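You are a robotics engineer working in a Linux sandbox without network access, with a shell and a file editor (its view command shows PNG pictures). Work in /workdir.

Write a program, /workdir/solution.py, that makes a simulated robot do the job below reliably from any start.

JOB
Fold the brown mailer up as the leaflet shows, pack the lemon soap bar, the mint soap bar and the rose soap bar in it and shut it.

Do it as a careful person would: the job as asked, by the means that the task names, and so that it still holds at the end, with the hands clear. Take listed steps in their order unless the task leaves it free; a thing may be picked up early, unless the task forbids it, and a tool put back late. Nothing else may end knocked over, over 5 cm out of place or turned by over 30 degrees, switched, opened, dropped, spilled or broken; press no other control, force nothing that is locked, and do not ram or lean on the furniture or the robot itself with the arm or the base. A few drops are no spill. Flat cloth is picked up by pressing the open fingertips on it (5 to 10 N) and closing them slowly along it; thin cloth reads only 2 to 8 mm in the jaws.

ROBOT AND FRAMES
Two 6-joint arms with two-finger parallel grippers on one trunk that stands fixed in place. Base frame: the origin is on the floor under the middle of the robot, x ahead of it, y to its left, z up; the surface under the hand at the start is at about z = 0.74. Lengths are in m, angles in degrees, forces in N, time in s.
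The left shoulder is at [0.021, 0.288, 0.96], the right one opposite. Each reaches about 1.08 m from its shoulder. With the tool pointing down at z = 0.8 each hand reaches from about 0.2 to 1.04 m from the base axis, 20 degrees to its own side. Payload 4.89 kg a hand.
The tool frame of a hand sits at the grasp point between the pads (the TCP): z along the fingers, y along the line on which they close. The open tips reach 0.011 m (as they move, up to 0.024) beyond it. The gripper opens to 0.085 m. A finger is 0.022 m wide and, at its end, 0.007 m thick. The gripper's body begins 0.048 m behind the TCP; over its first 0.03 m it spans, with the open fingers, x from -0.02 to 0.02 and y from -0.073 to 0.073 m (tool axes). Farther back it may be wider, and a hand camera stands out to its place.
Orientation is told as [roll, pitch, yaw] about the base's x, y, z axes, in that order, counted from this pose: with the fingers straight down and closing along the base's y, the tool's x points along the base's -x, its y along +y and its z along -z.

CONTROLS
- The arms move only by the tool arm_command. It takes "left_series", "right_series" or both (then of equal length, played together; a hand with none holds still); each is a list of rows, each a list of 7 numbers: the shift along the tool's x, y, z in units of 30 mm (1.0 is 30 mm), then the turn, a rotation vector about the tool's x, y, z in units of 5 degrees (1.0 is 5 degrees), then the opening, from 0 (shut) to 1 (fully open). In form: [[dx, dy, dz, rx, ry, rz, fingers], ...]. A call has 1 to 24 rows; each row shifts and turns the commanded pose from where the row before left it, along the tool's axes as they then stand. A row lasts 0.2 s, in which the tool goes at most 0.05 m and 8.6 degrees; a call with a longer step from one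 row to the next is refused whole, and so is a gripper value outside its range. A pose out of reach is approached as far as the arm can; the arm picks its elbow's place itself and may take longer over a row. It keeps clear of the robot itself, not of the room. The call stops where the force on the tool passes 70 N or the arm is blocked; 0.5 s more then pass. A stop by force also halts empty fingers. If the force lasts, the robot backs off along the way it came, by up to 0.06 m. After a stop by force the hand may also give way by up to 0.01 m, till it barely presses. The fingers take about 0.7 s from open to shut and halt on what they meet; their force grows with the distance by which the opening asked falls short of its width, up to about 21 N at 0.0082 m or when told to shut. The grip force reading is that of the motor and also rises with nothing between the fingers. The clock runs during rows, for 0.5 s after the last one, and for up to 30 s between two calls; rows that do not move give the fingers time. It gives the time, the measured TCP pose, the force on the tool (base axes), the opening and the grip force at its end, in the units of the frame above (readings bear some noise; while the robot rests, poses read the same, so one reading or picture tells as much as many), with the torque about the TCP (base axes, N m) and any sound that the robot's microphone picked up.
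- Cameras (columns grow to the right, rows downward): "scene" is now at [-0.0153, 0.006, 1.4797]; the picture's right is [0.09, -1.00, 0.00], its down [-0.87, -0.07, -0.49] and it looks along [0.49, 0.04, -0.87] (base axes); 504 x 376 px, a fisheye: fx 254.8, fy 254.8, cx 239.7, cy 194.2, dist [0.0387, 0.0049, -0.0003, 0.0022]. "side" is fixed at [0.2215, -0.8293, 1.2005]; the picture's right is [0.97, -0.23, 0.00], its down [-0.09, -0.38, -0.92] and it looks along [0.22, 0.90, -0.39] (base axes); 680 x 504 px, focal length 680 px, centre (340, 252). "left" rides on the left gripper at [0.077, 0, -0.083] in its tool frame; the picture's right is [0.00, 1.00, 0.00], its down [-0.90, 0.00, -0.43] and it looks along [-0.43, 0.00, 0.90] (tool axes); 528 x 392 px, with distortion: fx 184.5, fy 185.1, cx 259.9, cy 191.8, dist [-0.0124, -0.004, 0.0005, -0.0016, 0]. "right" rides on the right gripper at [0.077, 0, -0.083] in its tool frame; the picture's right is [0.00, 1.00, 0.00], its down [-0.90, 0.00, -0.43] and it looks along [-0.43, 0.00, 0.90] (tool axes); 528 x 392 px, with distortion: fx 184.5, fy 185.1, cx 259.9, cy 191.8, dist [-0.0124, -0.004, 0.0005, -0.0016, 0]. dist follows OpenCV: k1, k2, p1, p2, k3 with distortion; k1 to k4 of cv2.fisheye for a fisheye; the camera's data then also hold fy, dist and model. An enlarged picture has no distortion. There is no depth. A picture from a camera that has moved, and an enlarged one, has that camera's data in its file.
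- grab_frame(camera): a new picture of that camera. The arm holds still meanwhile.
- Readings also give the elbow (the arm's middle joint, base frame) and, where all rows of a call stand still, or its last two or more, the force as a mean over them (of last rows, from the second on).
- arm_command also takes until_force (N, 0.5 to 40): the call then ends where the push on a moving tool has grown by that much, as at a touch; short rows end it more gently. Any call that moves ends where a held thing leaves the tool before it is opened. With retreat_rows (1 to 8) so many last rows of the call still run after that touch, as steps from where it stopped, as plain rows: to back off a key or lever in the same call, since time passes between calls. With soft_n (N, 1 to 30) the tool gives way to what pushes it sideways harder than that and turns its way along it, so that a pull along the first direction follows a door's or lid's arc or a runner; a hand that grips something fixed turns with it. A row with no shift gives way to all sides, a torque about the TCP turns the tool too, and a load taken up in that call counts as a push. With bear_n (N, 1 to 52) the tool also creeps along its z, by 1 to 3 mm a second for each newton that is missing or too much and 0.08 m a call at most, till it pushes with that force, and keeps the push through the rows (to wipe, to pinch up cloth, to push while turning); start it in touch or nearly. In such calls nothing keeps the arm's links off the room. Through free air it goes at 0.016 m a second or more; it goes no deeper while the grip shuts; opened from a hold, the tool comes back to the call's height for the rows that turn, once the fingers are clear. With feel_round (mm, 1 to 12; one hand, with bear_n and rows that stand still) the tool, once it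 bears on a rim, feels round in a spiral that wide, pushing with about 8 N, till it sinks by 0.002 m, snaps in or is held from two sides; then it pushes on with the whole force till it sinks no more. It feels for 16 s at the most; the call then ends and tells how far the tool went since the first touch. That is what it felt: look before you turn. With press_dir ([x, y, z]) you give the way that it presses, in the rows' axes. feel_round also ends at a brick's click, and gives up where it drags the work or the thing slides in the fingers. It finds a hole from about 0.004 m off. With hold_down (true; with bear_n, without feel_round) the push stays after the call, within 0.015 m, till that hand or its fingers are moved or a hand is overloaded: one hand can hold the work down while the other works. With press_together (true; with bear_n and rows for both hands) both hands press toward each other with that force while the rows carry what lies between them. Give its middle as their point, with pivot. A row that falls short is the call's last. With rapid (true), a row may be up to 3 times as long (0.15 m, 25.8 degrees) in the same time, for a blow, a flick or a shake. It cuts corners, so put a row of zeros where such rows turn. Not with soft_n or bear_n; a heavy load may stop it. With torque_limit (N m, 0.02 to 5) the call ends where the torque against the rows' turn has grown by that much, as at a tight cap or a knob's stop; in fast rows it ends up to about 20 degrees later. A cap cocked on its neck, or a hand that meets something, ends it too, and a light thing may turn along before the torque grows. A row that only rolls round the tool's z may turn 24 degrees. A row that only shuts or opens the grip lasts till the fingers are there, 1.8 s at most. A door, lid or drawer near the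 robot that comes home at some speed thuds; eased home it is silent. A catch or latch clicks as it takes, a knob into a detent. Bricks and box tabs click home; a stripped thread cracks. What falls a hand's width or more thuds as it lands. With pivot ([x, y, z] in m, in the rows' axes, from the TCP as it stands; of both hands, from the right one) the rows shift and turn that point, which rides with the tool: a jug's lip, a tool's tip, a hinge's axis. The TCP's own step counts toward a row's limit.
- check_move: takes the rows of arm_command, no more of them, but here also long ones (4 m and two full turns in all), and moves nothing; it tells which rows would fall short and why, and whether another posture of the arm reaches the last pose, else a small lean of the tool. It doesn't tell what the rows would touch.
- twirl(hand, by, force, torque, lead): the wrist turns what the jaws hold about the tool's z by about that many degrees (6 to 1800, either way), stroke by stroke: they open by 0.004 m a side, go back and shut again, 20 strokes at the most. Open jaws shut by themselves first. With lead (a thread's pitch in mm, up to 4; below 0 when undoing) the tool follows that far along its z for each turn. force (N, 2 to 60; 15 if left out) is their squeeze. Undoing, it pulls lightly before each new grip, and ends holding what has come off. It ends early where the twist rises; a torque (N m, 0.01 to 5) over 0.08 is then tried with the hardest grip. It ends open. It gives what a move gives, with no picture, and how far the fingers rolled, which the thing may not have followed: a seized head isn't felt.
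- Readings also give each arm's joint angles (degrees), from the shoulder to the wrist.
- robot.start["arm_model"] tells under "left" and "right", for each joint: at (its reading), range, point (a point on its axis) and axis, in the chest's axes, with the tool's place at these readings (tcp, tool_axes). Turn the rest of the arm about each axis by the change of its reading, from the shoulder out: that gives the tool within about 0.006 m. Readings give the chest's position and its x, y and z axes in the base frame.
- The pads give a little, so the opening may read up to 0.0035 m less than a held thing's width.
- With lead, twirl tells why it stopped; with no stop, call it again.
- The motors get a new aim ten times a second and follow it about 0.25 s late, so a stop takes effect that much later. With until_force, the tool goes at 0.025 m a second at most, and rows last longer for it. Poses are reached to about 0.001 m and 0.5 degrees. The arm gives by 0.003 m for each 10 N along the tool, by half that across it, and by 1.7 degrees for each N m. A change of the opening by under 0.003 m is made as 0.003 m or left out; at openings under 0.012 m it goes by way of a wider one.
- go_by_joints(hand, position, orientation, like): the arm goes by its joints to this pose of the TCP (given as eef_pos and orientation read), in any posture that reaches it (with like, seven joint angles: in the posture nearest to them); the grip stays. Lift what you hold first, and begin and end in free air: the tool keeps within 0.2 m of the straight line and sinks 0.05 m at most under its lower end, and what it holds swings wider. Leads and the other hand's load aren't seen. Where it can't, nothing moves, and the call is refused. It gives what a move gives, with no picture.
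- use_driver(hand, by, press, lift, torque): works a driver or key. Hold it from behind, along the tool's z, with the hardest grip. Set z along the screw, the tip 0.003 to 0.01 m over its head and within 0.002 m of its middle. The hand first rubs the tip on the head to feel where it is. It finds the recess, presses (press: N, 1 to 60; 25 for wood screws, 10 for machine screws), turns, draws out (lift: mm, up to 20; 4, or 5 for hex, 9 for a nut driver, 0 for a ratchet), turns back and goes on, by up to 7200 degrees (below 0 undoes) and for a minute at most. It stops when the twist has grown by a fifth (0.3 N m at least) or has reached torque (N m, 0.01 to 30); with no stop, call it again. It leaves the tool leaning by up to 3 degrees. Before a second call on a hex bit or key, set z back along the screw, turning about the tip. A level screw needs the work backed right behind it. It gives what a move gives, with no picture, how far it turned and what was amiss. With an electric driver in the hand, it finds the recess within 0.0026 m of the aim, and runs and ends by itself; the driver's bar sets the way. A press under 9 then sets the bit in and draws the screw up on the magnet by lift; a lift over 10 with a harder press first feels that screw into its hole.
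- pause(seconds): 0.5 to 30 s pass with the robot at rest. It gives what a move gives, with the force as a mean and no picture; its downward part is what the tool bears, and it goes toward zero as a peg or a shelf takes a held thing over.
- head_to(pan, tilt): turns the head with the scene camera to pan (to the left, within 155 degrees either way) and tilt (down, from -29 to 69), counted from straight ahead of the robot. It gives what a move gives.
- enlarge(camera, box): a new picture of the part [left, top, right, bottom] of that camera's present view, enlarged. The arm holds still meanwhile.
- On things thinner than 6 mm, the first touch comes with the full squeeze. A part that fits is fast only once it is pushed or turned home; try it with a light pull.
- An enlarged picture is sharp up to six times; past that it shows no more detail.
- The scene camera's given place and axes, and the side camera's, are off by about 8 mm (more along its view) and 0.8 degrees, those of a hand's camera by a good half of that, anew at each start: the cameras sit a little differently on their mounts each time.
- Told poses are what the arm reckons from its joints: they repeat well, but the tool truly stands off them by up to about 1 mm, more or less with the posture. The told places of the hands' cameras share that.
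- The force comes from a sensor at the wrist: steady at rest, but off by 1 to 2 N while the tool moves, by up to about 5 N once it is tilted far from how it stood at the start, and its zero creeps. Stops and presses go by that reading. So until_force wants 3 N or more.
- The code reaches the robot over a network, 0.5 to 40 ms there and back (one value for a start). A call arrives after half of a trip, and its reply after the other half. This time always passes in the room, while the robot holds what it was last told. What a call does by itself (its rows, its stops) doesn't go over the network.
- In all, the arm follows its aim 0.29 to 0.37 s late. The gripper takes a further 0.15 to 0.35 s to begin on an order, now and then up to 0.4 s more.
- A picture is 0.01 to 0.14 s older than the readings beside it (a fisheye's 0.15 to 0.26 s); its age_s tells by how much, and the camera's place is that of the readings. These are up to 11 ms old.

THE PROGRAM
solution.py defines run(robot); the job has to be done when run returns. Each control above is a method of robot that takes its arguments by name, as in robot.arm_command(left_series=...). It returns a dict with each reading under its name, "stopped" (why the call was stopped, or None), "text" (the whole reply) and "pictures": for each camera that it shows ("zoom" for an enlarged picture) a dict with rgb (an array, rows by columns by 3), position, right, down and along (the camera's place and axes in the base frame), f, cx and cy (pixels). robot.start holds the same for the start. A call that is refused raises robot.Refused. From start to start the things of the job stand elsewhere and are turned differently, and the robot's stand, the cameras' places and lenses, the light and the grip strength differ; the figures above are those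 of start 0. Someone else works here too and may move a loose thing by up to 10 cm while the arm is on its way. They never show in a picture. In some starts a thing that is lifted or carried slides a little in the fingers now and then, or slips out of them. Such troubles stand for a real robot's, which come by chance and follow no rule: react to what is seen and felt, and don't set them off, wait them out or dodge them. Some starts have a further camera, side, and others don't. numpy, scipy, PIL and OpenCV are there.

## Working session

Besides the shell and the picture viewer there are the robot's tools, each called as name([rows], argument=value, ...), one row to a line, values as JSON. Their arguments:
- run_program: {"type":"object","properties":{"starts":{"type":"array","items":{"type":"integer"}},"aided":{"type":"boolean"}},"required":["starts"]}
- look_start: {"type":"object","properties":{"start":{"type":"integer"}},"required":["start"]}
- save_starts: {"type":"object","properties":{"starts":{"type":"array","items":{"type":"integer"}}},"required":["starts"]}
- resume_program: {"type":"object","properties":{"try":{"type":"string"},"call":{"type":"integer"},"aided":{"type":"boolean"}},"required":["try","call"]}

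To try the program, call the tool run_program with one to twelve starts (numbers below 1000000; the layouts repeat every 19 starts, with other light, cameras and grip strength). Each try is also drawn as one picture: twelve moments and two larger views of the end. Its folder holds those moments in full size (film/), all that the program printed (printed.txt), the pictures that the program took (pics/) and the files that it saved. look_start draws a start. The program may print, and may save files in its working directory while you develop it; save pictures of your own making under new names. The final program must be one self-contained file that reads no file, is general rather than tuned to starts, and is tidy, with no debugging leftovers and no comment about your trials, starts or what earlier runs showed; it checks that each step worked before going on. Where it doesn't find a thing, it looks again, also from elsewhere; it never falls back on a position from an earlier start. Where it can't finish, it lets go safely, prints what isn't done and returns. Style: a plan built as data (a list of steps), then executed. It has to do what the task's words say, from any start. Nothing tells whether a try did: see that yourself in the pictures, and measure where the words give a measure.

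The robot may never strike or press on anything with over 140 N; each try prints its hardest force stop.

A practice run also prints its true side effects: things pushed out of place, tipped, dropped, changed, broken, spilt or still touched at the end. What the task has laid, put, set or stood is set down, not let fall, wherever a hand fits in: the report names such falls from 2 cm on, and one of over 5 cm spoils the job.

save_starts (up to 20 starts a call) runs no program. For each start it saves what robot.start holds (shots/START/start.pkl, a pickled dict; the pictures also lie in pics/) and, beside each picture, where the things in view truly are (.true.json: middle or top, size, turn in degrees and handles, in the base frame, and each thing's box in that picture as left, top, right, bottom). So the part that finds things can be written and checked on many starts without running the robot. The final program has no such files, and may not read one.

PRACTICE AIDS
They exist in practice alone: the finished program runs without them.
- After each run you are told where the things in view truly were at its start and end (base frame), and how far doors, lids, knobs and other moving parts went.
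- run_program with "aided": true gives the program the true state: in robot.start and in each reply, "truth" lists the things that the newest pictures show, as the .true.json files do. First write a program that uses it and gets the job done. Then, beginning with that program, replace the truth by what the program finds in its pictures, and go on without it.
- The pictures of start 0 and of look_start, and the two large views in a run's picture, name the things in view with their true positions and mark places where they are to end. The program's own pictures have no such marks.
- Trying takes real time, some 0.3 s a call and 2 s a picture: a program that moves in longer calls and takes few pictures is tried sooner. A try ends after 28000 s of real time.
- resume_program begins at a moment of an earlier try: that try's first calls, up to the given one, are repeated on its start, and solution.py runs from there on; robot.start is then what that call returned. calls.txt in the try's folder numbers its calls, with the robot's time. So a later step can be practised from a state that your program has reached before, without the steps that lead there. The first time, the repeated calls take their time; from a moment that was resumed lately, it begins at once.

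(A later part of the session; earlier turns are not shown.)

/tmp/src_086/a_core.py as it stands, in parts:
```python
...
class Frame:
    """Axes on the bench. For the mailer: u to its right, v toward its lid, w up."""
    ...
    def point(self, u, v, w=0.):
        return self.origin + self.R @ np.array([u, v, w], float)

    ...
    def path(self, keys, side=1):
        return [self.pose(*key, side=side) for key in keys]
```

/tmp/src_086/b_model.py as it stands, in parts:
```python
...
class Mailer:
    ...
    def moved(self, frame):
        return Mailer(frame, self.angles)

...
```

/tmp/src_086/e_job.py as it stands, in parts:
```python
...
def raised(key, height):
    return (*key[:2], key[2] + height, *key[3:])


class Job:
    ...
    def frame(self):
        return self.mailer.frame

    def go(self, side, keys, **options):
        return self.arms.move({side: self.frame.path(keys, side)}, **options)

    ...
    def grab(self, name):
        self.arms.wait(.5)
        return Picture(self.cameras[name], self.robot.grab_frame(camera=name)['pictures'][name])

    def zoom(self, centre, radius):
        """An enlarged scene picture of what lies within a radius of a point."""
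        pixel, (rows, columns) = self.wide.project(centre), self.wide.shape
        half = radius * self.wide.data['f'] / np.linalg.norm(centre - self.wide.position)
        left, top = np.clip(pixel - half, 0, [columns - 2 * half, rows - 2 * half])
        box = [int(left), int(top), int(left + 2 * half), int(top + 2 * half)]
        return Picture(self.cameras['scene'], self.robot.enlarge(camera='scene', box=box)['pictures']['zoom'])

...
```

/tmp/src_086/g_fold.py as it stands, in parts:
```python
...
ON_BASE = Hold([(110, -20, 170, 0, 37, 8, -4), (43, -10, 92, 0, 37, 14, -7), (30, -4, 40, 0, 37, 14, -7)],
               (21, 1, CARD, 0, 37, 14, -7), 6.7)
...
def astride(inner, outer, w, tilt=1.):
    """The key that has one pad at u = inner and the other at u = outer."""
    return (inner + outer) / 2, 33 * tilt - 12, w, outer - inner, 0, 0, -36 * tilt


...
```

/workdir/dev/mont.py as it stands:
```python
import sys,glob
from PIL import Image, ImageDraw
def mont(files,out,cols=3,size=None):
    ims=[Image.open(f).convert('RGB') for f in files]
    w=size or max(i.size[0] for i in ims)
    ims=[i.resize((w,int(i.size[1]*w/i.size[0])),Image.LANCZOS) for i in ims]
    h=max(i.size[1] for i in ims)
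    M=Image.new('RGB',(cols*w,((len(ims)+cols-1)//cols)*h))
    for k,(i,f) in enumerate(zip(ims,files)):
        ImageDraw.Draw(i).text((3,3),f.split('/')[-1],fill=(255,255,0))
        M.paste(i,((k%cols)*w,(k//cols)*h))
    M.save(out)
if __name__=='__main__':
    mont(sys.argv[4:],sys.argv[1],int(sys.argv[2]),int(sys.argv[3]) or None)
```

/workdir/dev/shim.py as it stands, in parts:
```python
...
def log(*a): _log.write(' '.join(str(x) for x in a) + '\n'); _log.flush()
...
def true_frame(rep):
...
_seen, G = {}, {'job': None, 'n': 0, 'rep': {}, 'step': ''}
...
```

```bash
cd /workdir && cat src/g_fold.py src/e_job.py
```

```text
# ---------------------------------------------------------------- walls and ears
# Keys are (u, v, w, width, spin, lean_u, lean_v) for the right hand. Card springs back to about 0.6 of the angle
# that it was held at, so each crease is bent well past its aim and kept there for a while.

CREASING_TIME = 12
HOME_PRESS, HARDEST_PRESS = 28, 53
DOUBLE_WALL = 86.2, 93.2

BESIDE_FRONT = Hold([(40, 40, 150, 0, 0, 25, 15), (-18, 28, 35, 0, 0, 25, 15)], (-18, 28, CARD, 0, 0, 25, 15), 10.7, -4)
ON_LID = Hold([(150, 70, 120, 0, 0, 15, -5), (20, 132, 40, 0, 0, 28, -14)], (20, 132, CARD, 0, 0, 28, -14), 9.7)
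ON_SIDE = Hold([(192, 0, 110, 56, 90, 5, 0), (192, 0, 35, 56, 90, 5, 0)], (192, 0, CARD, 56, 90, 5, 0), 9.7)
ON_BASE = Hold([(110, -20, 170, 0, 37, 8, -4), (43, -10, 92, 0, 37, 14, -7), (30, -4, 40, 0, 37, 14, -7)],
               (21, 1, CARD, 0, 37, 14, -7), 6.7)

BACK_EAR = [(175, 36, 60, 85, 90, 10, -4), (163, 38, 24, 85, 90, 13, -7), (138, 38, 18, 85, 90, 18, -8),
            (139, 22, 25, 46, 90, 19, -9), (136, 9, 32, 32, 90, 15, -14), (127, 6, 36, 20, 90, 10, -21),
            (112, 9, 38, 14, 90, 7, -21), (97, 12, 37, 14, 90, 7, -20), (92, 15, 32, 14, 85, 9, -20),
            (85, 20, 23, 0, 58, 10, -20), (74, 23, 14, 0, 45, 10, -19), (63, 30, 13, 0, 45, 8, -20)]
FRONT_EAR = [(142, -100, 66, 0, 45, 8, 8), (137, -98, 18, 0, 45, 10, 8), (136, -64, 17, 0, 45, 14, 8),
             (130, -48, 16, 0, 45, 16, 8), (119, -35, 16, 0, 45, 18, 8), (104, -26, 15, 0, 45, 20, 9),
             (88, -23, 15, 0, 45, 21, 10), (74, -22, 15, 0, 45, 20, 11), (61, -26, 15, 0, 45, 18, 12)]


def both(name, angle):
    return {part(side, name): angle for side in HAND}


def on_face(angle, along):
    """A point on the outer face of a panel bent up by an angle: how far out from the crease, and how high."""
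    c, s = cos_sin(angle)
    return along * c + CARD / 2 * s, along * s + CARD / 2 * (1 - c)


def in_front(u, out, w, lean):
    """The key that puts the shut fingers' near edge that far out from the front wall's crease."""
    c, s = cos_sin(lean)
    return u, -51.7 - out - 11 * c, w - 11 * s, 0, 0, 0, -lean


def behind(u, out, w, lean, crease=51.7):
    """The same for the creases toward the lid."""
    c, s = cos_sin(lean)
    return u, crease + out + 7 * c, w - 7 * s, 0, 90, 0, lean


def lift_edge(job, side, key, length):
    """Raise the edge of a flat panel by pushing against it, which leaves it bent enough to get under."""
    def go(points):
        job.go(side, [key(out, w + level) for out, w in points])

    level, radius = job.feel_level(side, key(length - 12, CARD)), length - 4
    go([(length + 6, w) for w in (12, 6, 2, 0, -.6)] + [(length + gap, -.6) for gap in (5, 3, 1, -1, -4)])
    go([(radius, w) for w in (.5, 2.5, 5)])
    radius -= np.clip((11 - abs(job.force(side)[1])) / 2.5, -2, 3)
    go([radius * cos_sin(angle) for angle in (6, 13, 21, 29, 36)])
    go([(radius + 1) * cos_sin(26), (radius + 3) * cos_sin(16), (length + 4, 12), (length + 4, 3.5)])


def fold_front_wall(job):
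    length, side = 61.5, -job.nearer_hand(-130)

    def key(out, w, lean=-4):
        return in_front(28, out, w, lean)

    def under(angle):
        c, s = cos_sin(angle)
        return key(length * c + CARD / 2 * s - np.interp(angle, [45, 70], [2, 0]),
                   max(3, length * s - np.interp(angle, [55, 90], [7, 14])))

    over = [key(*on_face(angle, 48), lean) for angle, lean in ((105, 0), (120, 3), (135, 8), (146, 10), (156, 10))]
    job.hold(-side, BESIDE_FRONT)
    job.go(side, [(140, -100, 200, 0, 0, 0, 4), key(length - 12, 100)])
    lift_edge(job, side, key, length)
    job.go(side, [under(angle) for angle in (9, 18, 28, 40, 52, 64, 77, 90)] + over)
    job.arms.wait(CREASING_TIME)
    job.go(side, over[-2::-1] + [key(*on_face(90, 48), 3), key(*on_face(72, 48), 3), key(35, 60, 0), key(40, 110, 0),
                                 (150, -60, 170, 0, 10, 0, 0)])
    job.release(-side, BESIDE_FRONT)


def raise_back(job):
    """Stand the tuck flap up, pinch it and draw lid and back wall up by it."""
    length, crease, side = 57, 214.2, job.nearer_hand(270)

    def key(out, w):
        return behind(-10, out, w, -8, crease)

    def far_pad(out, w, width):
        return -10, crease + out - width / 2, w, width, 90, 0, 0

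    def pull(angle, width=0):
        out, w = 162.5 * cos_sin(angle)
        return -10, 51.7 + out, w + 33, width, 90, 0, 0

    edge = {angle: length * cos_sin(angle) for angle in (10, 20, 32, 45, 58, 70, 78)}
    job.hold(-side, ON_LID)
    job.go(side, [(170, 150, 130, 0, 70, 0, 0), (110, 260, 110, 0, 90, 0, -8), key(length - 12, 70)])
    lift_edge(job, side, key, length)
    job.go(side, [key(length + 11, 4), key(length + 11, 32)] + [far_pad(length + 5, 36, 70)] * 2 + [far_pad(length + 5, 12, 70), far_pad(length + 4, 4.5, 70)]
           + [far_pad(edge[angle][0] - 1, max(4.5, edge[angle][1] - 7), 70) for angle in (10, 20, 32, 45, 58)]
           + [far_pad(edge[70][0], 42, 50), far_pad(edge[78][0], 36, 25)] + [far_pad(0, 33, 0)] * 3)
    if not 1.2 < job.arms.measured(side).width < 8:
        raise Trouble('the tuck flap is not between the fingers')
    job.release(-side, ON_LID)
    job.hold(-side, ON_SIDE, look=False)
    job.go(side, [pull(angle) for angle in (3, *range(10, 131, 10), 136)])
    job.arms.wait(4)
    job.go(side, [pull(angle) for angle in (125, 115, 105, 95, 85, 77)] + [pull(77, 30)] * 3
           + [raised(pull(77, 30), 60), (200, 60, 260, 0, 30, 0, 0)])
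    job.release(-side, ON_SIDE)


def crease_back_wall(job):
    side = job.nearer_hand(270)
    over = [behind(-10, *on_face(angle, 48), lean)
            for angle, lean in ((66, 38), (80, 36), (92, 32), (106, 24), (122, 15), (136, 8), (146, 5), (157, 5))]
    job.hold(-side, ON_SIDE)
    job.go(side, [(210, 100, 250, 0, 60, 0, 0), (60, 175, 240, 0, 90, 0, 0), (-10, 180, 150, 0, 90, 0, 15),
                  (-10, 140, 60, 0, 90, 0, 25)] + over[:2])
    job.go(side, over[2:])
    job.arms.wait(CREASING_TIME)
    job.go(side, over[-2:0:-1] + [(-10, 125, 60, 0, 90, 0, 20), (10, 150, 80, 0, 90, 0, 5), (200, 150, 110, 0, 90, 0, 0),
                                  (230, 100, 200, 0, 60, 0, 0)])
    job.release(-side, ON_SIDE)


def fold_back_ear(job, side):
    job.hold(-side, ON_BASE)
    job.go(side, [(215, 20, 130, 40, 70, 0, 0)] + BACK_EAR[:3])
    job.go(side, BACK_EAR[3:5], step=8)
    job.go(side, BACK_EAR[5:9], step=10)
    job.go(side, BACK_EAR[9:])
    job.arms.wait(CREASING_TIME)
    job.go(side, [BACK_EAR[-2], (88, 21, 14, 0, 45, 14, -17), (102, 20, 16, 0, 48, 14, -16), (122, 8, 20, 0, 45, 12, -12),
                  (155, -10, 40, 0, 45, 8, -4), (175, -25, 80, 0, 45, 6, 2), (230, -25, 150, 0, 30, 0, 0)])
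    job.release(-side, ON_BASE)


def fold_front_ear(job, side):
    job.hold(-side, ON_BASE)
    job.go(side, [(190, -85, 130, 0, 45, 5, 8)] + FRONT_EAR[:7])
    job.go(side, FRONT_EAR[7:])
    job.arms.wait(CREASING_TIME)
    job.go(side, FRONT_EAR[-2:-5:-1] + [(125, -15, 20, 0, 45, 16, 4), (155, -10, 50, 0, 30, 10, 0), (200, -20, 150, 0, 0, 5, 0)])
    job.release(-side, ON_BASE)


def square_walls(job):
    """Push the front and back walls upright again: folding the ears leans them out."""
    side = job.nearer_hand(270)
    job.hold(-side, ON_BASE)
    job.go(side, [(150, -100, 130, 0, 0, 0, 0), in_front(60, 40, 90, 0), in_front(60, 40, 50, 0)]
           + [in_front(60, *on_face(angle, 52), 6) for angle in (70, 80, 88, 93)])
    job.go(side, [in_front(60, *on_face(80, 52), 6), in_front(60, 25, 55, 0), in_front(60, 25, 100, 0), (190, -40, 120, 0, 45, 0, 0)])
    job.go(side, [(205, 40, 110, 0, 90, 0, 0), (205, 190, 110, 0, 90, 0, 10), (100, 200, 75, 0, 90, 0, 25), (40, 170, 60, 0, 90, 0, 35)]
           + [behind(40, *on_face(angle, 54), lean) for angle, lean in ((52, 44), (65, 40), (78, 34), (87, 32), (93, 32))])
    job.go(side, [behind(40, *on_face(80, 54), 32), (40, 125, 60, 0, 90, 0, 20), (60, 150, 80, 0, 90, 0, 5),
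                  (205, 150, 110, 0, 90, 0, 0), (230, 100, 200, 0, 60, 0, 0)])
    job.release(-side, ON_BASE)


def raise_side_wall(job, side):
    """Curl the far edge of the side up, then carry it over until the outer wall stands."""
    def go(points, lean):
        job.go(side, [(u + 7, -12, w + level, 0, 0, lean, 0) for u, w in points])

    job.go(side, [(217, -12, 130, 0, 0, -6, 0)])
    level = job.feel_level(side, (217, -12, CARD + .7, 0, 0, -6, 0))
    go([(233.5, 12), (233.5, 6), (233.5, 2.5), (233, .7), (232, .1), (230.5, .1), (227.5, .1), (225.5, .1), (224, .1)], -6)
    go([(224, 1.5), (224, 3), (223.6, 6), (222.2, 12), (219, 22), (213, 33), (205, 44), (197, 52), (187, 59)], -6)
    go([(202, 48), (215, 38), (228, 28), (236, 20)], -6)
    go([(236, 4)], 8)
    job.go(side, [(u + 7, -12, w, 0, 0, np.interp(u, [88, 110, 133, 154], [0, 4, 4, 8]), 0) for u, w in (
        (223, 5), (217, 12), (210, 21), (200, 33), (187, 48), (172, 63), (154, 76), (133, 86), (110, 92), (88, 95), (66, 96), (47, 92))])


def astride(inner, outer, w, tilt=1.):
    """The key that has one pad at u = inner and the other at u = outer."""
    return (inner + outer) / 2, 33 * tilt - 12, w, outer - inner, 0, 0, -36 * tilt


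def press_tab_home(job, side):
    """Squeeze the inner wall against the outer one and press both down; returns whether the tab clicks."""
    clicks = job.arms.clicks
    job.go(side, [astride(75, 97, 29), astride(78, 97, 27)] + [astride(82, 97, 25)] * 2 + [astride(*DOUBLE_WALL, 24)] * 3)
    for w in range(12, -13, -4):
        enough = HOME_PRESS if job.arms.clicks > clicks else HARDEST_PRESS
        job.go(side, [astride(*DOUBLE_WALL, w)] * 2, step=3)
        if job.force(side)[2] > enough:
            break
    job.go(side, [astride(*DOUBLE_WALL, 14)])
    return job.arms.clicks > clicks


def roll_side_wall(job, side):
    """With the jaws astride of the side, roll the inner wall in and lock it."""
    job.go(side, [astride(*key) for key in ((54, 75, 92, 0), (54, 95, 92, 0), (54, 112, 92, 0), (54, 112, 92, 0), (49, 110, 78, .2),
                                            (48, 108, 66, .4), (50, 104, 56, .6), (53, 98, 48, .8))], step=10)
    job.go(side, [astride(62, 97, 39), astride(70, 97, 33)], step=10)
    # The box must be free to line itself up between the jaws.
    job.go(-side, [raised(ON_BASE.spot, 7)])
    for _ in range(ATTEMPTS):
        if press_tab_home(job, side):
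            break
        job.go(side, [astride(79, 97, 16)] * 3 + [astride(72, 97, 31)] * 2, step=10)
    else:
        job.go(-side, [raised(ON_BASE.spot, -ON_BASE.depth)], step=4)
    job.go(side, [astride(79, 100, 16)] * 3
           + [astride(79, 100, 50, .6), astride(79, 100, 90, 0), (110, -12, 130, 20, 0, 0, 0), (200, -20, 180, 0, 0, 0, 0)])


def fold_side(job, side):
    job.hold(-side, ON_BASE)
    raise_side_wall(job, side)
    roll_side_wall(job, side)
    job.release(-side, ON_BASE)


# ---------------------------------------------------------------- what the robot knows, and how it looks and holds

PARKED = {side: Pose(np.array([420., -320 * side, 950]), DOWN, 0.) for side in HAND}
WELL_SEEN = .5

# How a hand holds the card down: the keys that lead there, the key where it touches, how much deeper it aims
# and how far along v, to brace the card against the other hand's push.
Hold = namedtuple('Hold', 'approach spot depth brace', defaults=(0,))


def raised(key, height):
    return (*key[:2], key[2] + height, *key[3:])


class Job:
    def __init__(self, robot):
        self.robot, self.arms = robot, Arms(robot)
        self.cameras = {name: Camera(name) for name in MOUNT_SPREAD}
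        self.wide = self.mailer = self.clutter = self.workplace = None
        self.bars = {}

    @property
    def frame(self):
        return self.mailer.frame

    def go(self, side, keys, **options):
        return self.arms.move({side: self.frame.path(keys, side)}, **options)

    def force(self, side):
        """The force on a hand in the mailer's axes."""
        return self.arms.force(side) @ self.frame.R

    def nearer_hand(self, v):
        """The side whose arm is nearer to a point on the mailer's middle line."""
        return 1 if self.frame.point(0, v)[1] < 0 else -1

    def park(self):
        self.arms.move({side: [pose] for side, pose in PARKED.items()})

    def grab(self, name):
        self.arms.wait(.5)
        return Picture(self.cameras[name], self.robot.grab_frame(camera=name)['pictures'][name])

    def zoom(self, centre, radius):
        """An enlarged scene picture of what lies within a radius of a point."""
        pixel, (rows, columns) = self.wide.project(centre), self.wide.shape
        half = radius * self.wide.data['f'] / np.linalg.norm(centre - self.wide.position)
        left, top = np.clip(pixel - half, 0, [columns - 2 * half, rows - 2 * half])
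        box = [int(left), int(top), int(left + 2 * half), int(top + 2 * half)]
        return Picture(self.cameras['scene'], self.robot.enlarge(camera='scene', box=box)['pictures']['zoom'])

    def view_from(self, side, key):
        """A picture from a hand, which goes there from its parking place and back."""
        self.go(side, [key])
        picture = self.grab(HAND[side])
        self.arms.move({side: [PARKED[side]]})
        return picture

    def locate(self, expected):
        """Fit the mailer in the expected shape to a new scene picture, searching for it if it is not where it was."""
        boxed = all(expected.angles[part(side, 'outer wall')] > 80 for side in HAND)
        loose = [name for name, slab in zip(PANELS, expected.slabs) if slab[:, 2].max() > self.frame.origin[2] + 70]
        for turn in (20, 60, 180):
            picture = self.zoom(expected.frame.point(0, 50, 20), 170 if boxed else 260)
            fitted, share = fit([picture], expected, loose)
            if share > WELL_SEEN:
                self.mailer = self.mailer.moved(fitted.frame)
                return picture, fitted
            expected = search_mailer(self.grab('scene'), expected, 160, turn) or expected
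        raise Trouble('the mailer is not seen in the shape that it should have')

    def look(self):
        """Bring the mailer's place up to date; returns how far its corners have moved."""
        before = self.frame
        self.locate(self.mailer)
        return max(np.linalg.norm(self.frame.point(u, 0) - before.point(u, 0)) for u in (-90, 90))

    def confirm(self, creases, views=()):
        """Check in pictures that creases now rest at {name: angle}; the first one is the step's aim."""
        picture, fitted = self.locate(self.mailer.folded(creases))
        pictures = [picture] + [self.view_from(*view) for view in views]
        name = next(iter(creases))
        angle = gauge(pictures, fitted.folded({name: creases[name]}), name)
        if abs(angle - creases[name]) > 20:
            self.mailer = self.mailer.folded({name: angle})
            raise Trouble(f'the {name} stands at {angle:.0f} degrees instead of {creases[name]}')
        self.mailer = self.mailer.folded(creases)

    def hold(self, side, hold, look=True):
        """Press the card down with one hand, and make sure that it is where it was seen."""
        self.go(side, hold.approach)
        if self.go(side, [raised(hold.spot, 9)], guard=7):
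            raise Trouble('something is in the way of the holding hand')
        u, v, w, *rest = hold.spot
        self.go(side, [raised(hold.spot, height) for height in (6, 3, 0, -3)] + [(u, v + hold.brace, w - hold.depth, *rest)])
        if self.force(side)[2] < 9:
            raise Trouble('the holding hand finds nothing to press on')
        if look and self.look() > 6:
            raise Trouble('the mailer has moved')

    def release(self, side, hold):
        self.go(side, [raised(hold.spot, 6)] + hold.approach[::-1])

    def feel_level(self, side, key):
        """Touch the flat card at a key; returns how much higher than believed this hand finds it there."""
        self.go(side, [raised(key, 30), raised(key, 7)])
        touched = self.go(side, [raised(key, -6)], step=2, guard=4)
        level = self.frame.local(self.arms.measured(side).tip)[2] - key[2]
        if not touched or abs(level) > 4:
            raise Trouble('the flat card is not felt where it should be')
        self.go(side, [raised(key, 12)])
        return level

    def withdraw(self):
        """Let go, and take both hands out of wherever they are to their parking places; a holding hand goes last."""
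        bench = self.frame.origin[2]
        for side in sorted(HAND, key=lambda side: self.force(side)[2]):
            if self.arms.reply[HAND[side] + '_grasp_force'] > 8 and self.arms.measured(side).width > BAR_WIDTH - 4:
                self.arms.move({side: [at_height(self.arms.aim[side], bench + 8)]}, step=3, guard=5)
            pose = self.arms.measured(side)
            u, v, w = self.frame.local(pose.tip)
            if w > 240:
                continue
            pose = pose._replace(width=min(pose.width + 20, 85) if pose.width > 1.5 else 0)
            beside = 100 < abs(u) < 160 and abs(v) < 110 and w < 170
            clear = pose._replace(tip=self.frame.point(190 * np.sign(u), v, w + 20)) if beside else backed(pose, 70)
            for way in ([pose] * 4 + [backed(pose, 12), clear], [at_height(clear, bench + 260)]):
                with suppress(Trouble):
                    self.arms.move({side: way}, step=12)
        self.park()
```

```bash
cd /workdir && ls runs/088_start229/film runs/088_start229/pics/*.png | xargs -n1 basename | sed 's/.png//' | tr '\n' ' '; sed -n 205,213p runs/088_start229/calls.txt | tr '\n' ';'; cat src/f_u_room.py; grep -h -A14 "^== 11" runs/088_start2{28,30,33}/log.txt | grep -A3 " l -5[45]\." | cut -c1-140; grep -h " l -5[45]\.\| l -7[4-9]\.[0-9],1" runs/088_start2*/log.txt | cut -c1-140
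```

```text
000_left 000_right 000_scene 000_side 004_scene 012_right 015_right 019_right 024_left 027_left 031_left 034_scene 035_zoom 036_zoom 037_zoom 049_zoom 050_zoom 051_zoom 057_zoom 077_zoom 082_zoom 109_zoom 114_zoom 124_zoom 128_zoom 139_zoom 144_zoom 152_zoom 155_left 161_zoom 171_zoom 175_zoom 184_zoom 187_right 192_zoom 200_zoom 205_zoom 229_zoom 234_zoom 284_zoom 286_scene 287_zoom 293_zoom 294_zoom 295_zoom 304_zoom 306_scene 307_zoom 308_zoom 309_zoom 316_zoom 320_zoom 381_zoom 387_zoom 388_zoom 389_zoom 394_zoom 451_zoom 457_zoom 458_zoom 459_zoom film: 00_0s 01_35s 02_62s 03_113s 04_142s 05_211s 06_274s 07_392s 08_492s 09_624s 10_731s 11_834s 205 453.7 s arm_command;206 455.1 s arm_command;207 456.2 s arm_command;208 459.4 s arm_command;209 462.7 s arm_command;210 464.0 s arm_command;211 464.9 s arm_command;212 466.8 s arm_command;213 473.7 s arm_command;

# ---------------------------------------------------------------- making room to work
# A place of the blank is (x, y, yaw).

def both_sides(spots):
    return np.vstack([spots, np.array(spots) * [-1, 1]])


# In the mailer's frame: where the right wrist comes nearest to its arm's base; the room that the hands need beside
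# the blank, low down (fingers) and higher up (knuckles and camera); and where a fingertip can press to drag it.
WRIST_SPOTS = np.array([(335, 48), (353, 100), (280, -12), (202, -55), (170, -89), (90, -135), (-20, -179)])
FINGER_SPOTS = both_sides([(245, -12), (255, -12), (165, 80), (175, 40), (10, 290), (135, -110)])
BODY_SPOTS = both_sides([(280, -12), (305, -12), (280, 38), (10, 312)])
FRONT_SPOTS = both_sides([(35, -125)])
DRAG_SPOTS = both_sides([(195, 0), (125, 0), (114, -80), (45, -83), (108, 166), (40, 242)])
BLANK_SPOTS = np.vstack([spots for _, rim, _ in RIMS.values() for spots in (rim[::3, :2], rim[:, :2].mean(0))])

# Dragging fingertips creep over the card: they start this share of the way behind their spots and end as far ahead.
CREEP = .14
DRAG_PRESS, ARM_STIFFNESS = 6.5, 3.3
ON_FLAT_SIDE = Hold([(190, -20, 170, 0, 0, 4, 0), (134, -8, 80, 0, 0, 4, 0), (128, -8, 30, 0, 0, 4, 0)], (125, -8, CARD, 0, 0, 4, 0), 1.7)
ON_WALL = Hold([(180, -40, 170, 0, 45, 8, 0), (112, -22, 110, 0, 90, 15, 0), (102, -22, 88, 0, 90, 15, 0)],
               (97, -22, 65.5, 0, 90, 15, 0), 13)


def place_of(frame):
    return np.array([*frame.origin[:2], (frame.yaw + 270) % 360 - 270])


def spots_at(places, spots):
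    """Where spots (u, v) of the mailer come to lie for each of many places."""
    c, s = cos_sin(places[..., 2, None])
    u, v = np.transpose(spots)
    return places[..., None, :2] + np.stack([c * u - s * v, s * u + c * v], -1)


def slide(start, ends, shares):
    """Places on the way from a start to each of the ends; the blank's middle goes straight."""
    places = start + (ends[..., None, :] - start) * shares[:, None]
    first, last = (spots_at(place, [BLANK_MIDDLE])[..., 0, :] for place in (start, ends))
    middles = first + (last - first)[..., None, :] * shares[:, None]
    places[..., :2] += middles - spots_at(places, [BLANK_MIDDLE])[..., 0, :]
    return places


def bar_distance(bar, points):
    return (abs((points - bar.origin[:2]) @ bar.R[:2, :2]) - BAR_BLOCK[1, :2]).max(-1)


def crowding(job, places, needs):
    """How much the clutter and the bars are in the way of (spots, margin). A bar counts less, as it can be moved."""
    needs = [(spots_at(places, spots), margin) for spots, margin in needs]
    cost = sum(3 * shortfall(job.clutter.footing(points), margin) for points, margin in needs)
    for bar in job.bars.values():
        cost = cost + np.minimum(700, sum(3 * shortfall(bar_distance(bar, points), margin) for points, margin in needs))
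    return cost


def awkwardness(job, places):
    """How badly the blank would lie for the work at each place: crowded, at the bench's edge or near an arm's base."""
    cost = crowding(job, places, [(BLANK_SPOTS, 8), (FINGER_SPOTS, 15)])
    cost += .3 * shortfall(job.clutter.distance(spots_at(places, BODY_SPOTS)), 15)
    cost += 10 * shortfall(spots_at(places, FRONT_SPOTS)[..., 0], job.clutter.front_edge + 12)
    for side in HAND:
        reaches = np.linalg.norm(spots_at(places, WRIST_SPOTS * [side, 1]) - ARM_BASES[side], axis=-1)
        cost += shortfall(reaches, LEAST_REACH + 10) + 25 * shortfall(reaches, LEAST_REACH - 3)
    return cost


def next_place(job, slack):
    """Where to drag the blank next, or None if it lies well enough."""
    now = place_of(job.frame)
    places = grid_of(np.arange(320., 601, 10), np.arange(-150., 151, 10), np.arange(-110., -69, 5))
    costs = awkwardness(job, places) + .02 * (((places - now) * [1, 1, 3 * (abs(now[2] + 90) < 45)]) ** 2).sum(1)
    if awkwardness(job, now) < costs.min() + slack:
        return None
    goal = places[np.argmin(costs)]
    stages = np.ceil(abs(goal[2] - now[2]) / 36)
    if stages <= 1:
        return goal
    ends = slide(now, goal, np.array([1 / stages])) + grid_of(np.arange(-80., 81, 8), np.arange(-80., 81, 8), [0])
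    costs = crowding(job, slide(now, ends, np.linspace(.25, 1, 4)), [(BLANK_SPOTS, 8)]).mean(1)
    return ends[np.argmin(costs + .02 * ((ends - ends.mean(0)) ** 2).sum(1))]


def set_aside(job, name, needed):
    """Move a bar to the nearest spot that is clear of the needed points and leaves room to take it again."""
    spots = job.bars[name].origin[:2] + grid_of(np.arange(-240., 241, 12), np.arange(-240., 241, 12))
    gaps = [np.linalg.norm(spots[:, None] - needed, axis=-1).min(1), job.clutter.footing(spots), spots[:, 0] - job.clutter.front_edge]
    gaps += [bar_distance(bar, spots) for other, bar in job.bars.items() if other != name]
    spot = spots[np.argmin(shortfall(np.transpose(gaps), 60) + .01 * ((spots - spots.mean(0)) ** 2).sum(1))]

    def routes(side, grasp, start):
        return [[(start, 36), (Frame(*spot, start.origin[2], start.yaw), 36)]]

    set_down(job, name, take_bar(job, name, routes))
    job.park()


def holds_on_blank(now, end):
    """Where to put a fingertip of each hand on the flat blank: far apart, and far from the arms' bases."""
    def merit(spots):
        way = spots_at(slide(now, end, np.linspace(0, 1, 5)), spots)
        reach = np.linalg.norm(way - list(ARM_BASES.values()), axis=-1).min()
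        span = way[:, 1] - way[:, 0]
        return min(reach, 440) + 3 * min(np.linalg.norm(span[0]), 270) + 2 * min(span[:, 1].min(), 110)

    spots = max(([right, left] for right in DRAG_SPOTS for left in DRAG_SPOTS), key=merit)
    keys = {side: (side * u, v, CARD, 0, -side * (90 + (now[2] + end[2]) / 2), 4, 0) for side, (u, v) in zip(HAND, spots)}
    return {side: ON_FLAT_SIDE._replace(approach=[raised(key, 150), raised(key, 35)], spot=key) for side, key in keys.items()}


def drag(job, end, holds, longest):
    """Slide and turn the mailer toward a place with both hands pressing lightly on it, by `longest` at the most."""
    def move(frames, keys, **options):
        return job.arms.move({side: [pose for frame in frames for pose in frame.path(keys(hold), side)]
                              for side, hold in holds.items()}, **options)

    now, spots = place_of(job.frame), [(side * hold.spot[0], hold.spot[1]) for side, hold in holds.items()]
    share = longest / max(longest, *np.linalg.norm(spots_at(end, spots) - spots_at(now, spots), axis=1))
    *frames, last = (Frame(x, y, job.frame.origin[2], yaw)
                     for x, y, yaw in slide(now, end, share * np.append(np.linspace(-CREEP, 1 + CREEP, 8), 1)))
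    move(frames[:1], lambda hold: hold.approach)
    if move(frames[:1], lambda hold: [raised(hold.spot, 9)], guard=7):
        raise Trouble('something lies on the mailer')
    move(frames[:1], lambda hold: [raised(hold.spot, height) for height in (4, 0, -hold.depth, -hold.depth)])
    holds = {side: hold._replace(depth=hold.depth + max(0, DRAG_PRESS - job.force(side)[2]) / ARM_STIFFNESS) for side, hold in holds.items()}
    move(frames, lambda hold: [raised(hold.spot, -hold.depth)], step=5, guard=40)
    job.arms.move({side: [backed(job.arms.aim[side], 8)] + last.path(hold.approach[::-1], side) for side, hold in holds.items()})
    job.mailer = job.mailer.moved(last)
    job.park()


def make_room(job):
    """Drag the blank, if need be, to where both hands can work all round it, and move bars out of the way."""
    for turn in range(1, 16):
        now, end = place_of(job.frame), next_place(job, min(250 * turn, 750))
        places = slide(now, now if end is None else end, np.linspace(0, 1, 8))
        swept, fingers = spots_at(places[1:], BLANK_SPOTS).reshape(-1, 2), spots_at(places[-1], FINGER_SPOTS)
        in_the_way = [name for name, bar in job.bars.items()
                      if bar_distance(bar, swept).min() < -3 or end is None and bar_distance(bar, fingers).min() < 11]
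        if in_the_way:
            set_aside(job, in_the_way[0], np.vstack([swept, fingers]))
        elif end is None:
            job.workplace = now
            return
        else:
            drag(job, end, holds_on_blank(now, end), 105)
        job.look()
        see_bars(job)
    raise Trouble('the blank does not come to lie where there is room')


def bring_back(job):
    """Slide the partly folded mailer back to its place if it has strayed to where the hands lack room."""
    walls = [side for side in HAND if job.mailer.angles[part(side, 'outer wall')] > 80]
    holds = {side: ON_WALL._replace(depth=5) if side in walls else ON_FLAT_SIDE for side in HAND}
    for _ in range(ATTEMPTS):
        if awkwardness(job, place_of(job.frame)) < awkwardness(job, job.workplace) + 1500:
            return
        drag(job, job.workplace, holds, 35 if walls else 90)
        job.look()
 209 l -54.4,-12.1,92.4 F -1,-0,1 | LIW=53 LWT=12 M-0.4,0.6/0.5
 210 l -75.8,13.9,48.6 F -1,1,1 w44.8 | LIW=118 LOW=87 LWT=9
 208 l -54.6,-12.2,91.5 F -2,-2,1 | LIW=52
 209 l -78.9,11.3,61.8 F -3,-2,19 w62.5 | BW=90 LBE=125 LFE=95 LIW=103 LOW=71 LWT=14 M0.2,2.5/-1.3
 289 l -54.0,-12.8,91.4 F -2,-1,-0 | 
 290 l -76.5,12.3,50.0 F -1,-6,4 w46.0 | 
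 359 l -54.4,-12.2,92.2 F -1,-1,-1 | 
 360 l -75.5,14.0,48.3 F -1,-1,-1 w45.2 | 
 208 l -75.3,13.8,47.9 F -0,-0,1 w45.2 | LIW=116 LOW=88 LWT=10
 297 l -54.7,42.5,108.8 F 1,-2,-1 w23.6 | L=-0 LLW=147
 208 l -74.4,14.0,48.6 F 0,-2,2 w45.1 | LIW=116 LOW=89 LWT=10
 207 l -54.5,-11.1,92.1 F -1,0,1 | LIW=53 LWT=12
 208 l -75.8,14.5,48.4 F 0,-1,2 w45.6 | LIW=117 LOW=87 LWT=10
 294 l -54.7,43.8,107.8 F 0,-2,-1 w23.7 | LLW=151 LWT=92
 208 l -75.3,13.3,48.5 F 0,-0,0 w45.2 | LIW=117 LOW=88 LWT=9
 306 l -55.4,42.9,108.6 F 0,0,-0 w23.6 | L=-1 LLW=147
 209 l -54.9,-12.8,92.1 F -2,-0,1 | LIW=52 LWT=12
 210 l -75.3,13.1,49.0 F -0,-2,0 w45.1 | LIW=116 LOW=88 LWT=9
 298 l -54.3,43.1,108.4 F -3,-4,-1 w23.5 | L=-1 LLW=148
 212 l -54.2,-12.6,92.0 F -1,0,2 | LIW=52 LWT=12
 213 l -75.3,13.2,48.9 F 0,-1,2 w45.6 | LIW=117 LOW=87 LWT=9
 270 l -54.8,-11.8,91.6 F -2,1,0 | LIW=53 LWT=12
 271 l -76.0,13.9,48.2 F -0,0,2 w45.3 | LIW=116 LOW=88 LWT=9
 358 l -55.0,42.9,108.7 F -5,1,-1 w23.2 | L=-1 LLW=147
 208 l -54.0,-12.4,92.6 F -1,-0,1 | LIW=52 LWT=12
 209 l -75.7,13.8,48.8 F 1,1,1 w45.6 | LIW=117 LOW=87 LWT=9
 320 l -54.2,42.6,108.7 F -1,2,-0 w23.7 | L=-1 LLW=146 LWT=93
 221 l -54.6,-11.7,92.5 F -2,0,0 | LIW=52 LWT=12
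 222 l -75.5,14.3,48.8 F -0,-2,1 w44.8 | LIW=116 LOW=88 LWT=9
 362 l -54.3,42.7,107.8 F -1,1,-1 w23.7 | L=-1 LLW=149 LWT=92
 208 l -75.7,14.7,49.0 F -2,-1,2 w45.2 | LIW=116 LOW=86 LWT=9
 294 l -54.4,42.4,108.7 F -2,-1,4 w24.5 | L=-1 LLW=145
```

```bash
cd /workdir && cat > /tmp/x1.py <<'EOF'
def before(job):
    G['n'] = 208; side = -1
    job.mailer = job.mailer.moved(Frame(375.5, 50.4, job.frame.origin[2], -105.2))
    job.arms.aim = {-1: job.frame.path([(54, -12, 92, 0, 0, 0, 0)], -1)[0], 1: job.frame.path([raised(ON_BASE.spot, -ON_BASE.depth)], 1)[0]}
    def shot():
        job.zoom(job.frame.point(-85, 0, 40), 90); job.grab('left'); job.grab('right')
        T = true_frame(G['rep'])
        with suppress(Exception): job.robot.enlarge(camera='side', box=[250, 130, 450, 290]) if 0 else None
        log('   ', [(''.join(w[0] for w in t['name'].split()[2:]), t['now']) for t in G['rep']['truth'] if 'now' in t and 'mailer' in t['name']])
    shot()
    for keys in ([(54, 75, 92, 0), (54, 95, 92, 0), (54, 112, 92, 0), (54, 112, 92, 0)], [(49, 110, 78, .2)], [(48, 108, 66, .4)], [(50, 104, 56, .6)], [(53, 98, 48, .8)]):
        job.go(side, [astride(*k) for k in keys], step=10); shot()
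EOF
dev/build resume=runs/088_start229/s11.pkl extra=/tmp/x1.py last=11; sed -n '/^== 5/,/^== 9/p' runs/088_start229/log.txt | cut -c1-130 | grep "LBE\|LFE\|==\|gauge"
```

```text
resume at call 194
== 5 fold the left back ear in (call 100, 211 s)
 106 l -135.6,8.9,31.5 F -1,1,-1 w32.5 | BW=93 LBE=37
 107 l -91.6,14.6,32.1 F -2,-1,-0 w14.0 | BW=84 LBE=110 M-1.0,-0.0/0.8
 108 l -62.6,29.2,12.9 F -1,-2,-0 | BW=80 LBE=159
 110 l -230.1,-25.8,150.1 F -1,-1,-0 | LBE=95
  gauge left back ear 87 M-0.2,0.2/-0.2
== 6 fold the left front ear in (call 113, 248 s)
 118 l -88.1,-23.5,15.7 F -3,-1,-0 | LFE=117
 119 l -61.2,-26.7,14.9 F -2,-0,-0 | FW=82 LBE=98 LFE=153
 121 l -200.3,-20.9,150.4 F -1,-1,-1 | LBE=95 LFE=91
  gauge left front ear 97 
== 7 fold the right back ear in (call 128, 286 s)
  gauge right back ear 87 
== 8 fold the right front ear in (call 141, 322 s)
  gauge right front ear 97 
== 9 square the front and back walls (call 156, 360 s)
```

resume_program(try="088_start229", call=208, aided=true)

```text
start 229: the program ran to its end; ended at 480 s after 37 calls; force stops 0; side effects: parcel is still touched; parcel left side is still touched; parcel left inner is still touched; picture: runs/089_start229/film.png
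truly, at the start (base frame, m): brown mailer middle [0.311, -0.013, 0.741], turned -103.0 degrees; lemon soap bar middle [0.591, 0.251, 0.748], turned 127.0 degrees; brown mailer inside top [0.315, -0.014, 0.743], turned -103.0 degrees; mint soap bar middle [0.36, -0.231, 0.748], turned 160.0 degrees; rose soap bar middle [0.688, -0.286, 0.748], turned -93.0 degrees; filter housing middle [0.565, -0.453, 0.789], turned -90.0 degrees; blue button middle [0.52, 0.28, 0.747], turned -90.0 degrees; filter housing middle [0.475, -0.453, 0.789], turned -90.0 degrees; red button middle [0.52, 0.338, 0.747], turned -90.0 degrees; red ringed valve middle [0.45, 0.28, 0.774], turned -90.0 degrees; silt cartridge middle [0.56, -0.535, 0.783], turned -90.0 degrees; blue ringed valve middle [0.45, 0.338, 0.774], turned -90.0 degrees; mineral cartridge middle [0.48, -0.535, 0.783], turned -90.0 degrees; soap parcel leaflet middle [0.773, 0.0, 0.873], turned -88.0 degrees; filter housing middle [0.385, -0.453, 0.789], turned -90.0 degrees; brown mailer left lid wing middle [0.495, 0.053, 0.741], turned to 0.0 degrees (shut 90.0, open 0.0)
truly, at the end (base frame, m): brown mailer middle [0.376, 0.051, 0.741], turned -105.0 degrees; lemon soap bar middle [0.591, 0.251, 0.748], turned 127.0 degrees; brown mailer inside top [0.38, 0.05, 0.743], turned -105.0 degrees; mint soap bar middle [0.366, -0.231, 0.748], turned 152.0 degrees; rose soap bar middle [0.688, -0.286, 0.748], turned -93.0 degrees; brown mailer left inner wall middle [0.394, 0.119, 0.794], turned to 118.6 degrees (shut 90.0, open 0.0); brown mailer left wall top middle [0.401, 0.143, 0.808], turned to 8.7 degrees (shut 90.0, open 0.0); brown mailer left outer wall middle [0.401, 0.143, 0.773], turned to 87.6 degrees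 (shut 90.0, open 0.0); brown mailer left back ear middle [0.428, 0.129, 0.772], turned to 94.5 degrees (shut 90.0, open 0.0); brown mailer left front ear middle [0.372, 0.145, 0.771], turned to 91.3 degrees (shut 90.0, open 0.0); brown mailer front wall middle [0.327, 0.064, 0.773], turned to 90.7 degrees (shut 90.0, open 0.0); brown mailer right inner wall middle [0.354, -0.032, 0.774], turned to 87.3 degrees (shut 90.0, open 0.0); brown mailer back wall middle [0.427, 0.038, 0.773], turned to 88.7 degrees (shut 90.0, open 0.0); brown mailer right outer wall middle [0.352, -0.039, 0.773], turned to 89.6 degrees (shut 90.0, open 0.0); brown mailer right front ear middle [0.325, -0.029, 0.771], turned to 89.5 degrees (shut 90.0, open 0.0); brown mailer right back ear middle [0.381, -0.044, 0.772], turned to 89.4 degrees (shut 90.0, open 0.0)
truly, parts that move: brown mailer left lid wing turns from 90 (shut) to 0 (open) degrees: 0 at the start, 0 to 0.7 on the way, 0.5 at the end; brown mailer left inner wall turns from 90 (shut) to 0 (open) degrees: -0 at the start, -0 to 119 on the way, 118.6 at the end; brown mailer back wall turns from 90 (shut) to 0 (open) degrees: -0 at the start, -0 to 147.2 on the way, 88.7 at the end; brown mailer right back ear turns from 90 (shut) to 0 (open) degrees: 0 at the start, -11.6 to 158 on the way, 89.4 at the end; brown mailer front wall turns from 90 (shut) to 0 (open) degrees: 0 at the start, 0 to 151.6 on the way, 90.7 at the end; brown mailer left back ear turns from 90 (shut) to 0 (open) degrees: 0 at the start, -26.1 to 158.7 on the way, 94.5 at the end; brown mailer lid turns from 90 (shut) to 0 (open) degrees: -0 at the start, -0 to 6 on the way, 0.4 at the end; brown mailer right outer wall turns from 90 (shut) to 0 (open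) degrees: -0 at the start, -0 to 90.5 on the way, 89.6 at the end
```

```bash
cd /workdir && cut -c1-220 runs/089_start229/log.txt; P=runs/089_start229/pics; ls $P/*.png | xargs -n1 basename | tr '\n' ' '; python3 dev/mont.py /tmp/m.png 3 420 $(ls $P/*zoom.png) 
```

```text
    [('liw', 52.5), ('fw', 90.8), ('riw', 87.3), ('bw', 88.7), ('lwt', 12.1), ('row', 89.6), ('rfe', 89.5), ('rbe', 89.4), ('rwt', 92.1), ('llw', 0.5), ('l', 0.4)]
 214 l -83.3,-12.3,92.4 F -0,-1,1 w58.5 | BW=89 FW=91 LIW=54 LOW=90 LWT=11 M-0.7,0.3/0.4 RBE=89 RFE=90 RIW=87 ROW=90 RWT=92 lemo(-250,155,8/52) mint(274,65,8/77) rose(243,390,8/12)
    [('liw', 54.4), ('lwt', 10.8), ('fw', 90.8), ('riw', 87.3), ('bw', 88.7), ('row', 89.6), ('rfe', 89.5), ('llw', 0.5), ('rbe', 89.4), ('rwt', 92.1), ('low', 90.4)]
 220 l -79.6,-5.5,78.1 F -2,-1,1 w61.5 | LFE=91 LIW=72 LWT=13
    [('liw', 71.8), ('lwt', 12.8), ('fw', 90.7), ('riw', 87.3), ('bw', 88.7), ('low', 90.4), ('row', 89.6), ('rfe', 89.5), ('lfe', 91.3), ('llw', 0.5), ('rbe', 89.4)]
 226 l -78.2,0.7,66.3 F -0,-1,1 w61.5 | LBE=94 LIW=90
    [('lwt', 11.2), ('liw', 89.9), ('low', 90.4), ('fw', 90.7), ('lfe', 91.3), ('riw', 87.3), ('bw', 88.7), ('lbe', 94.5), ('row', 89.6), ('rfe', 89.5), ('rbe', 89.4)]
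 232 l -77.3,7.5,56.1 F -1,-2,1 w54.8 | LIW=106 LOW=88 LWT=10
    [('liw', 105.7), ('lwt', 9.9), ('low', 88.0), ('lbe', 94.5), ('lfe', 91.3), ('fw', 90.7), ('riw', 87.3), ('bw', 88.7), ('row', 89.6), ('rfe', 89.5), ('rbe', 89.4)]
 238 l -75.8,14.3,47.0 F -0,-3,1 w44.7 | LIW=119
    [('liw', 118.6), ('lwt', 8.7), ('low', 87.6), ('lbe', 94.5), ('lfe', 91.3), ('fw', 90.7), ('riw', 87.3), ('bw', 88.7), ('row', 89.6), ('rfe', 89.5), ('rbe', 89.4)]
ALL BW=89 FW=91 LBE=94 LFE=91 LIW=119 LOW=88 LWT=10 RBE=89 RFE=90 RIW=87 ROW=90 RWT=92
END 479.9
249_scene.png 250_zoom.png 252_left.png 254_right.png 256_zoom.png 258_left.png 260_right.png 262_zoom.png 264_left.png 266_right.png 268_zoom.png 270_left.png 272_right.png 274_zoom.png 276_left.png 278_right.png 280_zoom.png 282_left.png 284_right.png 
```

View /tmp/m.png

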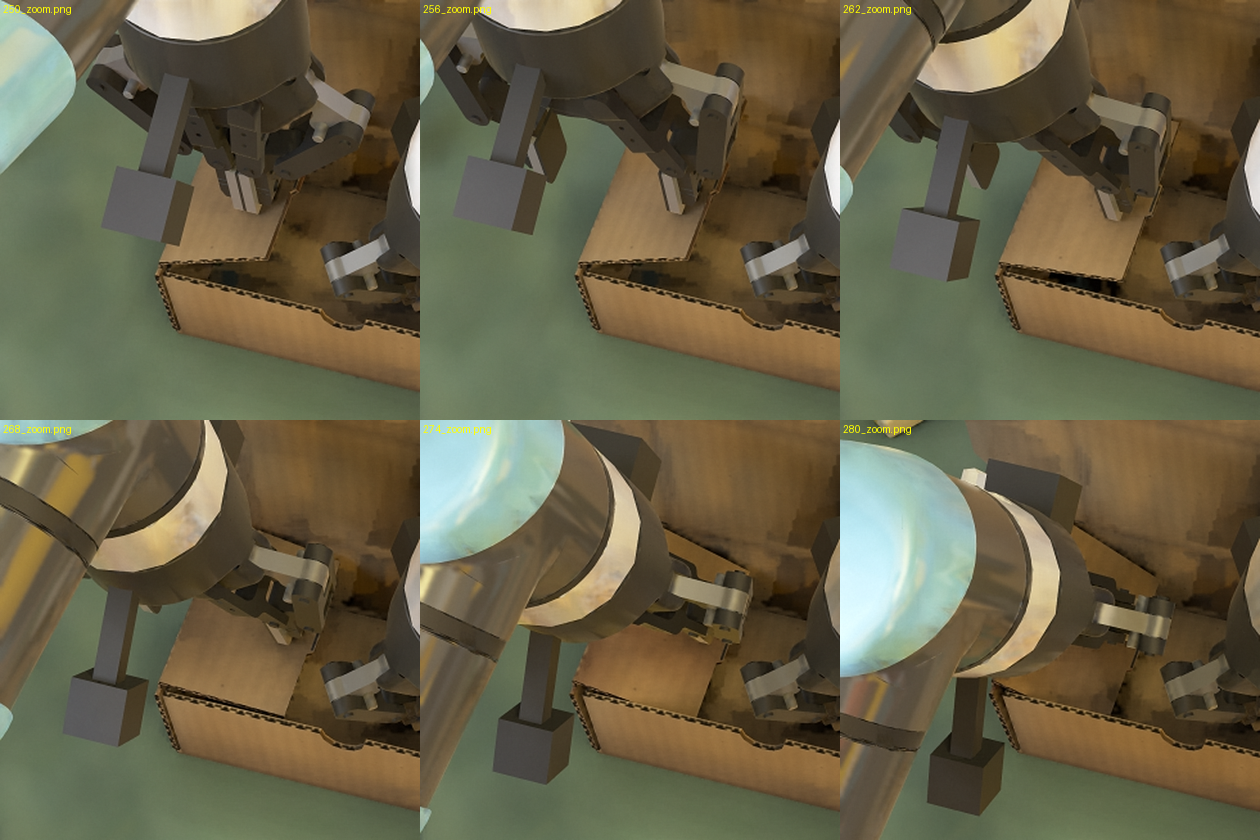

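```bash
cd /workdir && cat > /tmp/x1.py <<'EOF'
def before(job):
    G['n'] = 208; side = -1
    job.mailer = job.mailer.moved(Frame(375.5, 50.4, job.frame.origin[2], -105.2))
    job.arms.aim = {-1: job.frame.path([(54, -12, 92, 0, 0, 0, 0)], -1)[0], 1: job.frame.path([raised(ON_BASE.spot, -ON_BASE.depth)], 1)[0]}
    keys = [(54, 75, 92, 0), (54, 95, 92, 0), (54, 112, 92, 0), (54, 112, 92, 0), (49, 110, 78, .2), (48, 108, 66, .4), (50, 104, 56, .6), (53, 98, 48, .8)]
    job.go(side, [astride(*k) for k in keys[:NK]], step=10)
    job.zoom(job.frame.point(-85, 0, 40), 90); job.grab('right')
    log('   ', [(''.join(w[0] for w in t['name'].split()[2:]), t['now']) for t in G['rep']['truth'] if 'now' in t and 'mailer' in t['name']])
NK = 8
EOF
dev/build resume=runs/088_start229/s11.pkl extra=/tmp/x1.py last=11
```

```text
resume at call 194
```

resume_program(try="088_start229", call=208, aided=true)

```text
start 229: the program ran to its end; ended at 465 s after 6 calls; force stops 0; side effects: parcel is still touched; parcel left side is still touched; parcel left inner is still touched; picture: runs/090_start229/film.png
truly, at the start (base frame, m): brown mailer middle [0.311, -0.013, 0.741], turned -103.0 degrees; lemon soap bar middle [0.591, 0.251, 0.748], turned 127.0 degrees; brown mailer inside top [0.315, -0.014, 0.743], turned -103.0 degrees; mint soap bar middle [0.36, -0.231, 0.748], turned 160.0 degrees; rose soap bar middle [0.688, -0.286, 0.748], turned -93.0 degrees; filter housing middle [0.565, -0.453, 0.789], turned -90.0 degrees; blue button middle [0.52, 0.28, 0.747], turned -90.0 degrees; filter housing middle [0.475, -0.453, 0.789], turned -90.0 degrees; red button middle [0.52, 0.338, 0.747], turned -90.0 degrees; red ringed valve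 middle [0.45, 0.28, 0.774], turned -90.0 degrees; silt cartridge middle [0.56, -0.535, 0.783], turned -90.0 degrees; blue ringed valve middle [0.45, 0.338, 0.774], turned -90.0 degrees; mineral cartridge middle [0.48, -0.535, 0.783], turned -90.0 degrees; soap parcel leaflet middle [0.773, 0.0, 0.873], turned -88.0 degrees; filter housing middle [0.385, -0.453, 0.789], turned -90.0 degrees; brown mailer left lid wing middle [0.495, 0.053, 0.741], turned to 0.0 degrees (shut 90.0, open 0.0)
truly, at the end (base frame, m): brown mailer middle [0.376, 0.051, 0.741], turned -105.0 degrees; lemon soap bar middle [0.591, 0.251, 0.748], turned 127.0 degrees; mint soap bar middle [0.366, -0.231, 0.748], turned 152.0 degrees; rose soap bar middle [0.688, -0.286, 0.748], turned -93.0 degrees; brown mailer left inner wall middle [0.394, 0.119, 0.794], turned to 118.1 degrees (shut 90.0, open 0.0); brown mailer left wall top middle [0.401, 0.144, 0.808], turned to 9.3 degrees (shut 90.0, open 0.0); brown mailer left outer wall middle [0.401, 0.143, 0.773], turned to 86.9 degrees (shut 90.0, open 0.0); brown mailer left back ear middle [0.427, 0.128, 0.772], turned to 94.5 degrees (shut 90.0, open 0.0); brown mailer left front ear middle [0.372, 0.145, 0.771], turned to 91.3 degrees (shut 90.0, open 0.0); brown mailer front wall middle [0.327, 0.064, 0.773], turned to 90.8 degrees (shut 90.0, open 0.0); brown mailer right inner wall middle [0.354, -0.032, 0.774], turned to 87.3 degrees (shut 90.0, open 0.0); brown mailer back wall middle [0.426, 0.037, 0.773], turned to 88.7 degrees (shut 90.0, open 0.0); brown mailer right outer wall middle [0.352, -0.039, 0.773], turned to 89.6 degrees (shut 90.0, open 0.0); brown mailer right front ear middle [0.325, -0.029, 0.771], turned to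 89.5 degrees (shut 90.0, open 0.0); brown mailer right back ear middle [0.381, -0.044, 0.772], turned to 89.4 degrees (shut 90.0, open 0.0); brown mailer right wall top middle [0.353, -0.036, 0.804], turned to 92.1 degrees (shut 90.0, open 0.0)
truly, parts that move: brown mailer left lid wing turns from 90 (shut) to 0 (open) degrees: 0 at the start, 0 to 0.5 on the way, 0.5 at the end; brown mailer left inner wall turns from 90 (shut) to 0 (open) degrees: 52.5 at the start, 52.5 to 118.1 on the way, 118.1 at the end; brown mailer front wall turns from 90 (shut) to 0 (open) degrees: 90.8 at the start, 90.8 to 90.8 on the way, 90.8 at the end; brown mailer right inner wall turns from 90 (shut) to 0 (open) degrees: 87.3 at the start, 87.3 to 87.3 on the way, 87.3 at the end; brown mailer back wall turns from 90 (shut) to 0 (open) degrees: 88.7 at the start, 88.7 to 88.7 on the way, 88.7 at the end; brown mailer left wall top turns from 90 (shut) to 0 (open) degrees: 12.2 at the start, 9.3 to 12.2 on the way, 9.3 at the end; brown mailer right outer wall turns from 90 (shut) to 0 (open) degrees: 89.6 at the start, 89.6 to 89.6 on the way, 89.6 at the end; brown mailer right front ear turns from 90 (shut) to 0 (open) degrees: 89.5 at the start, 89.5 to 89.5 on the way, 89.5 at the end
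```

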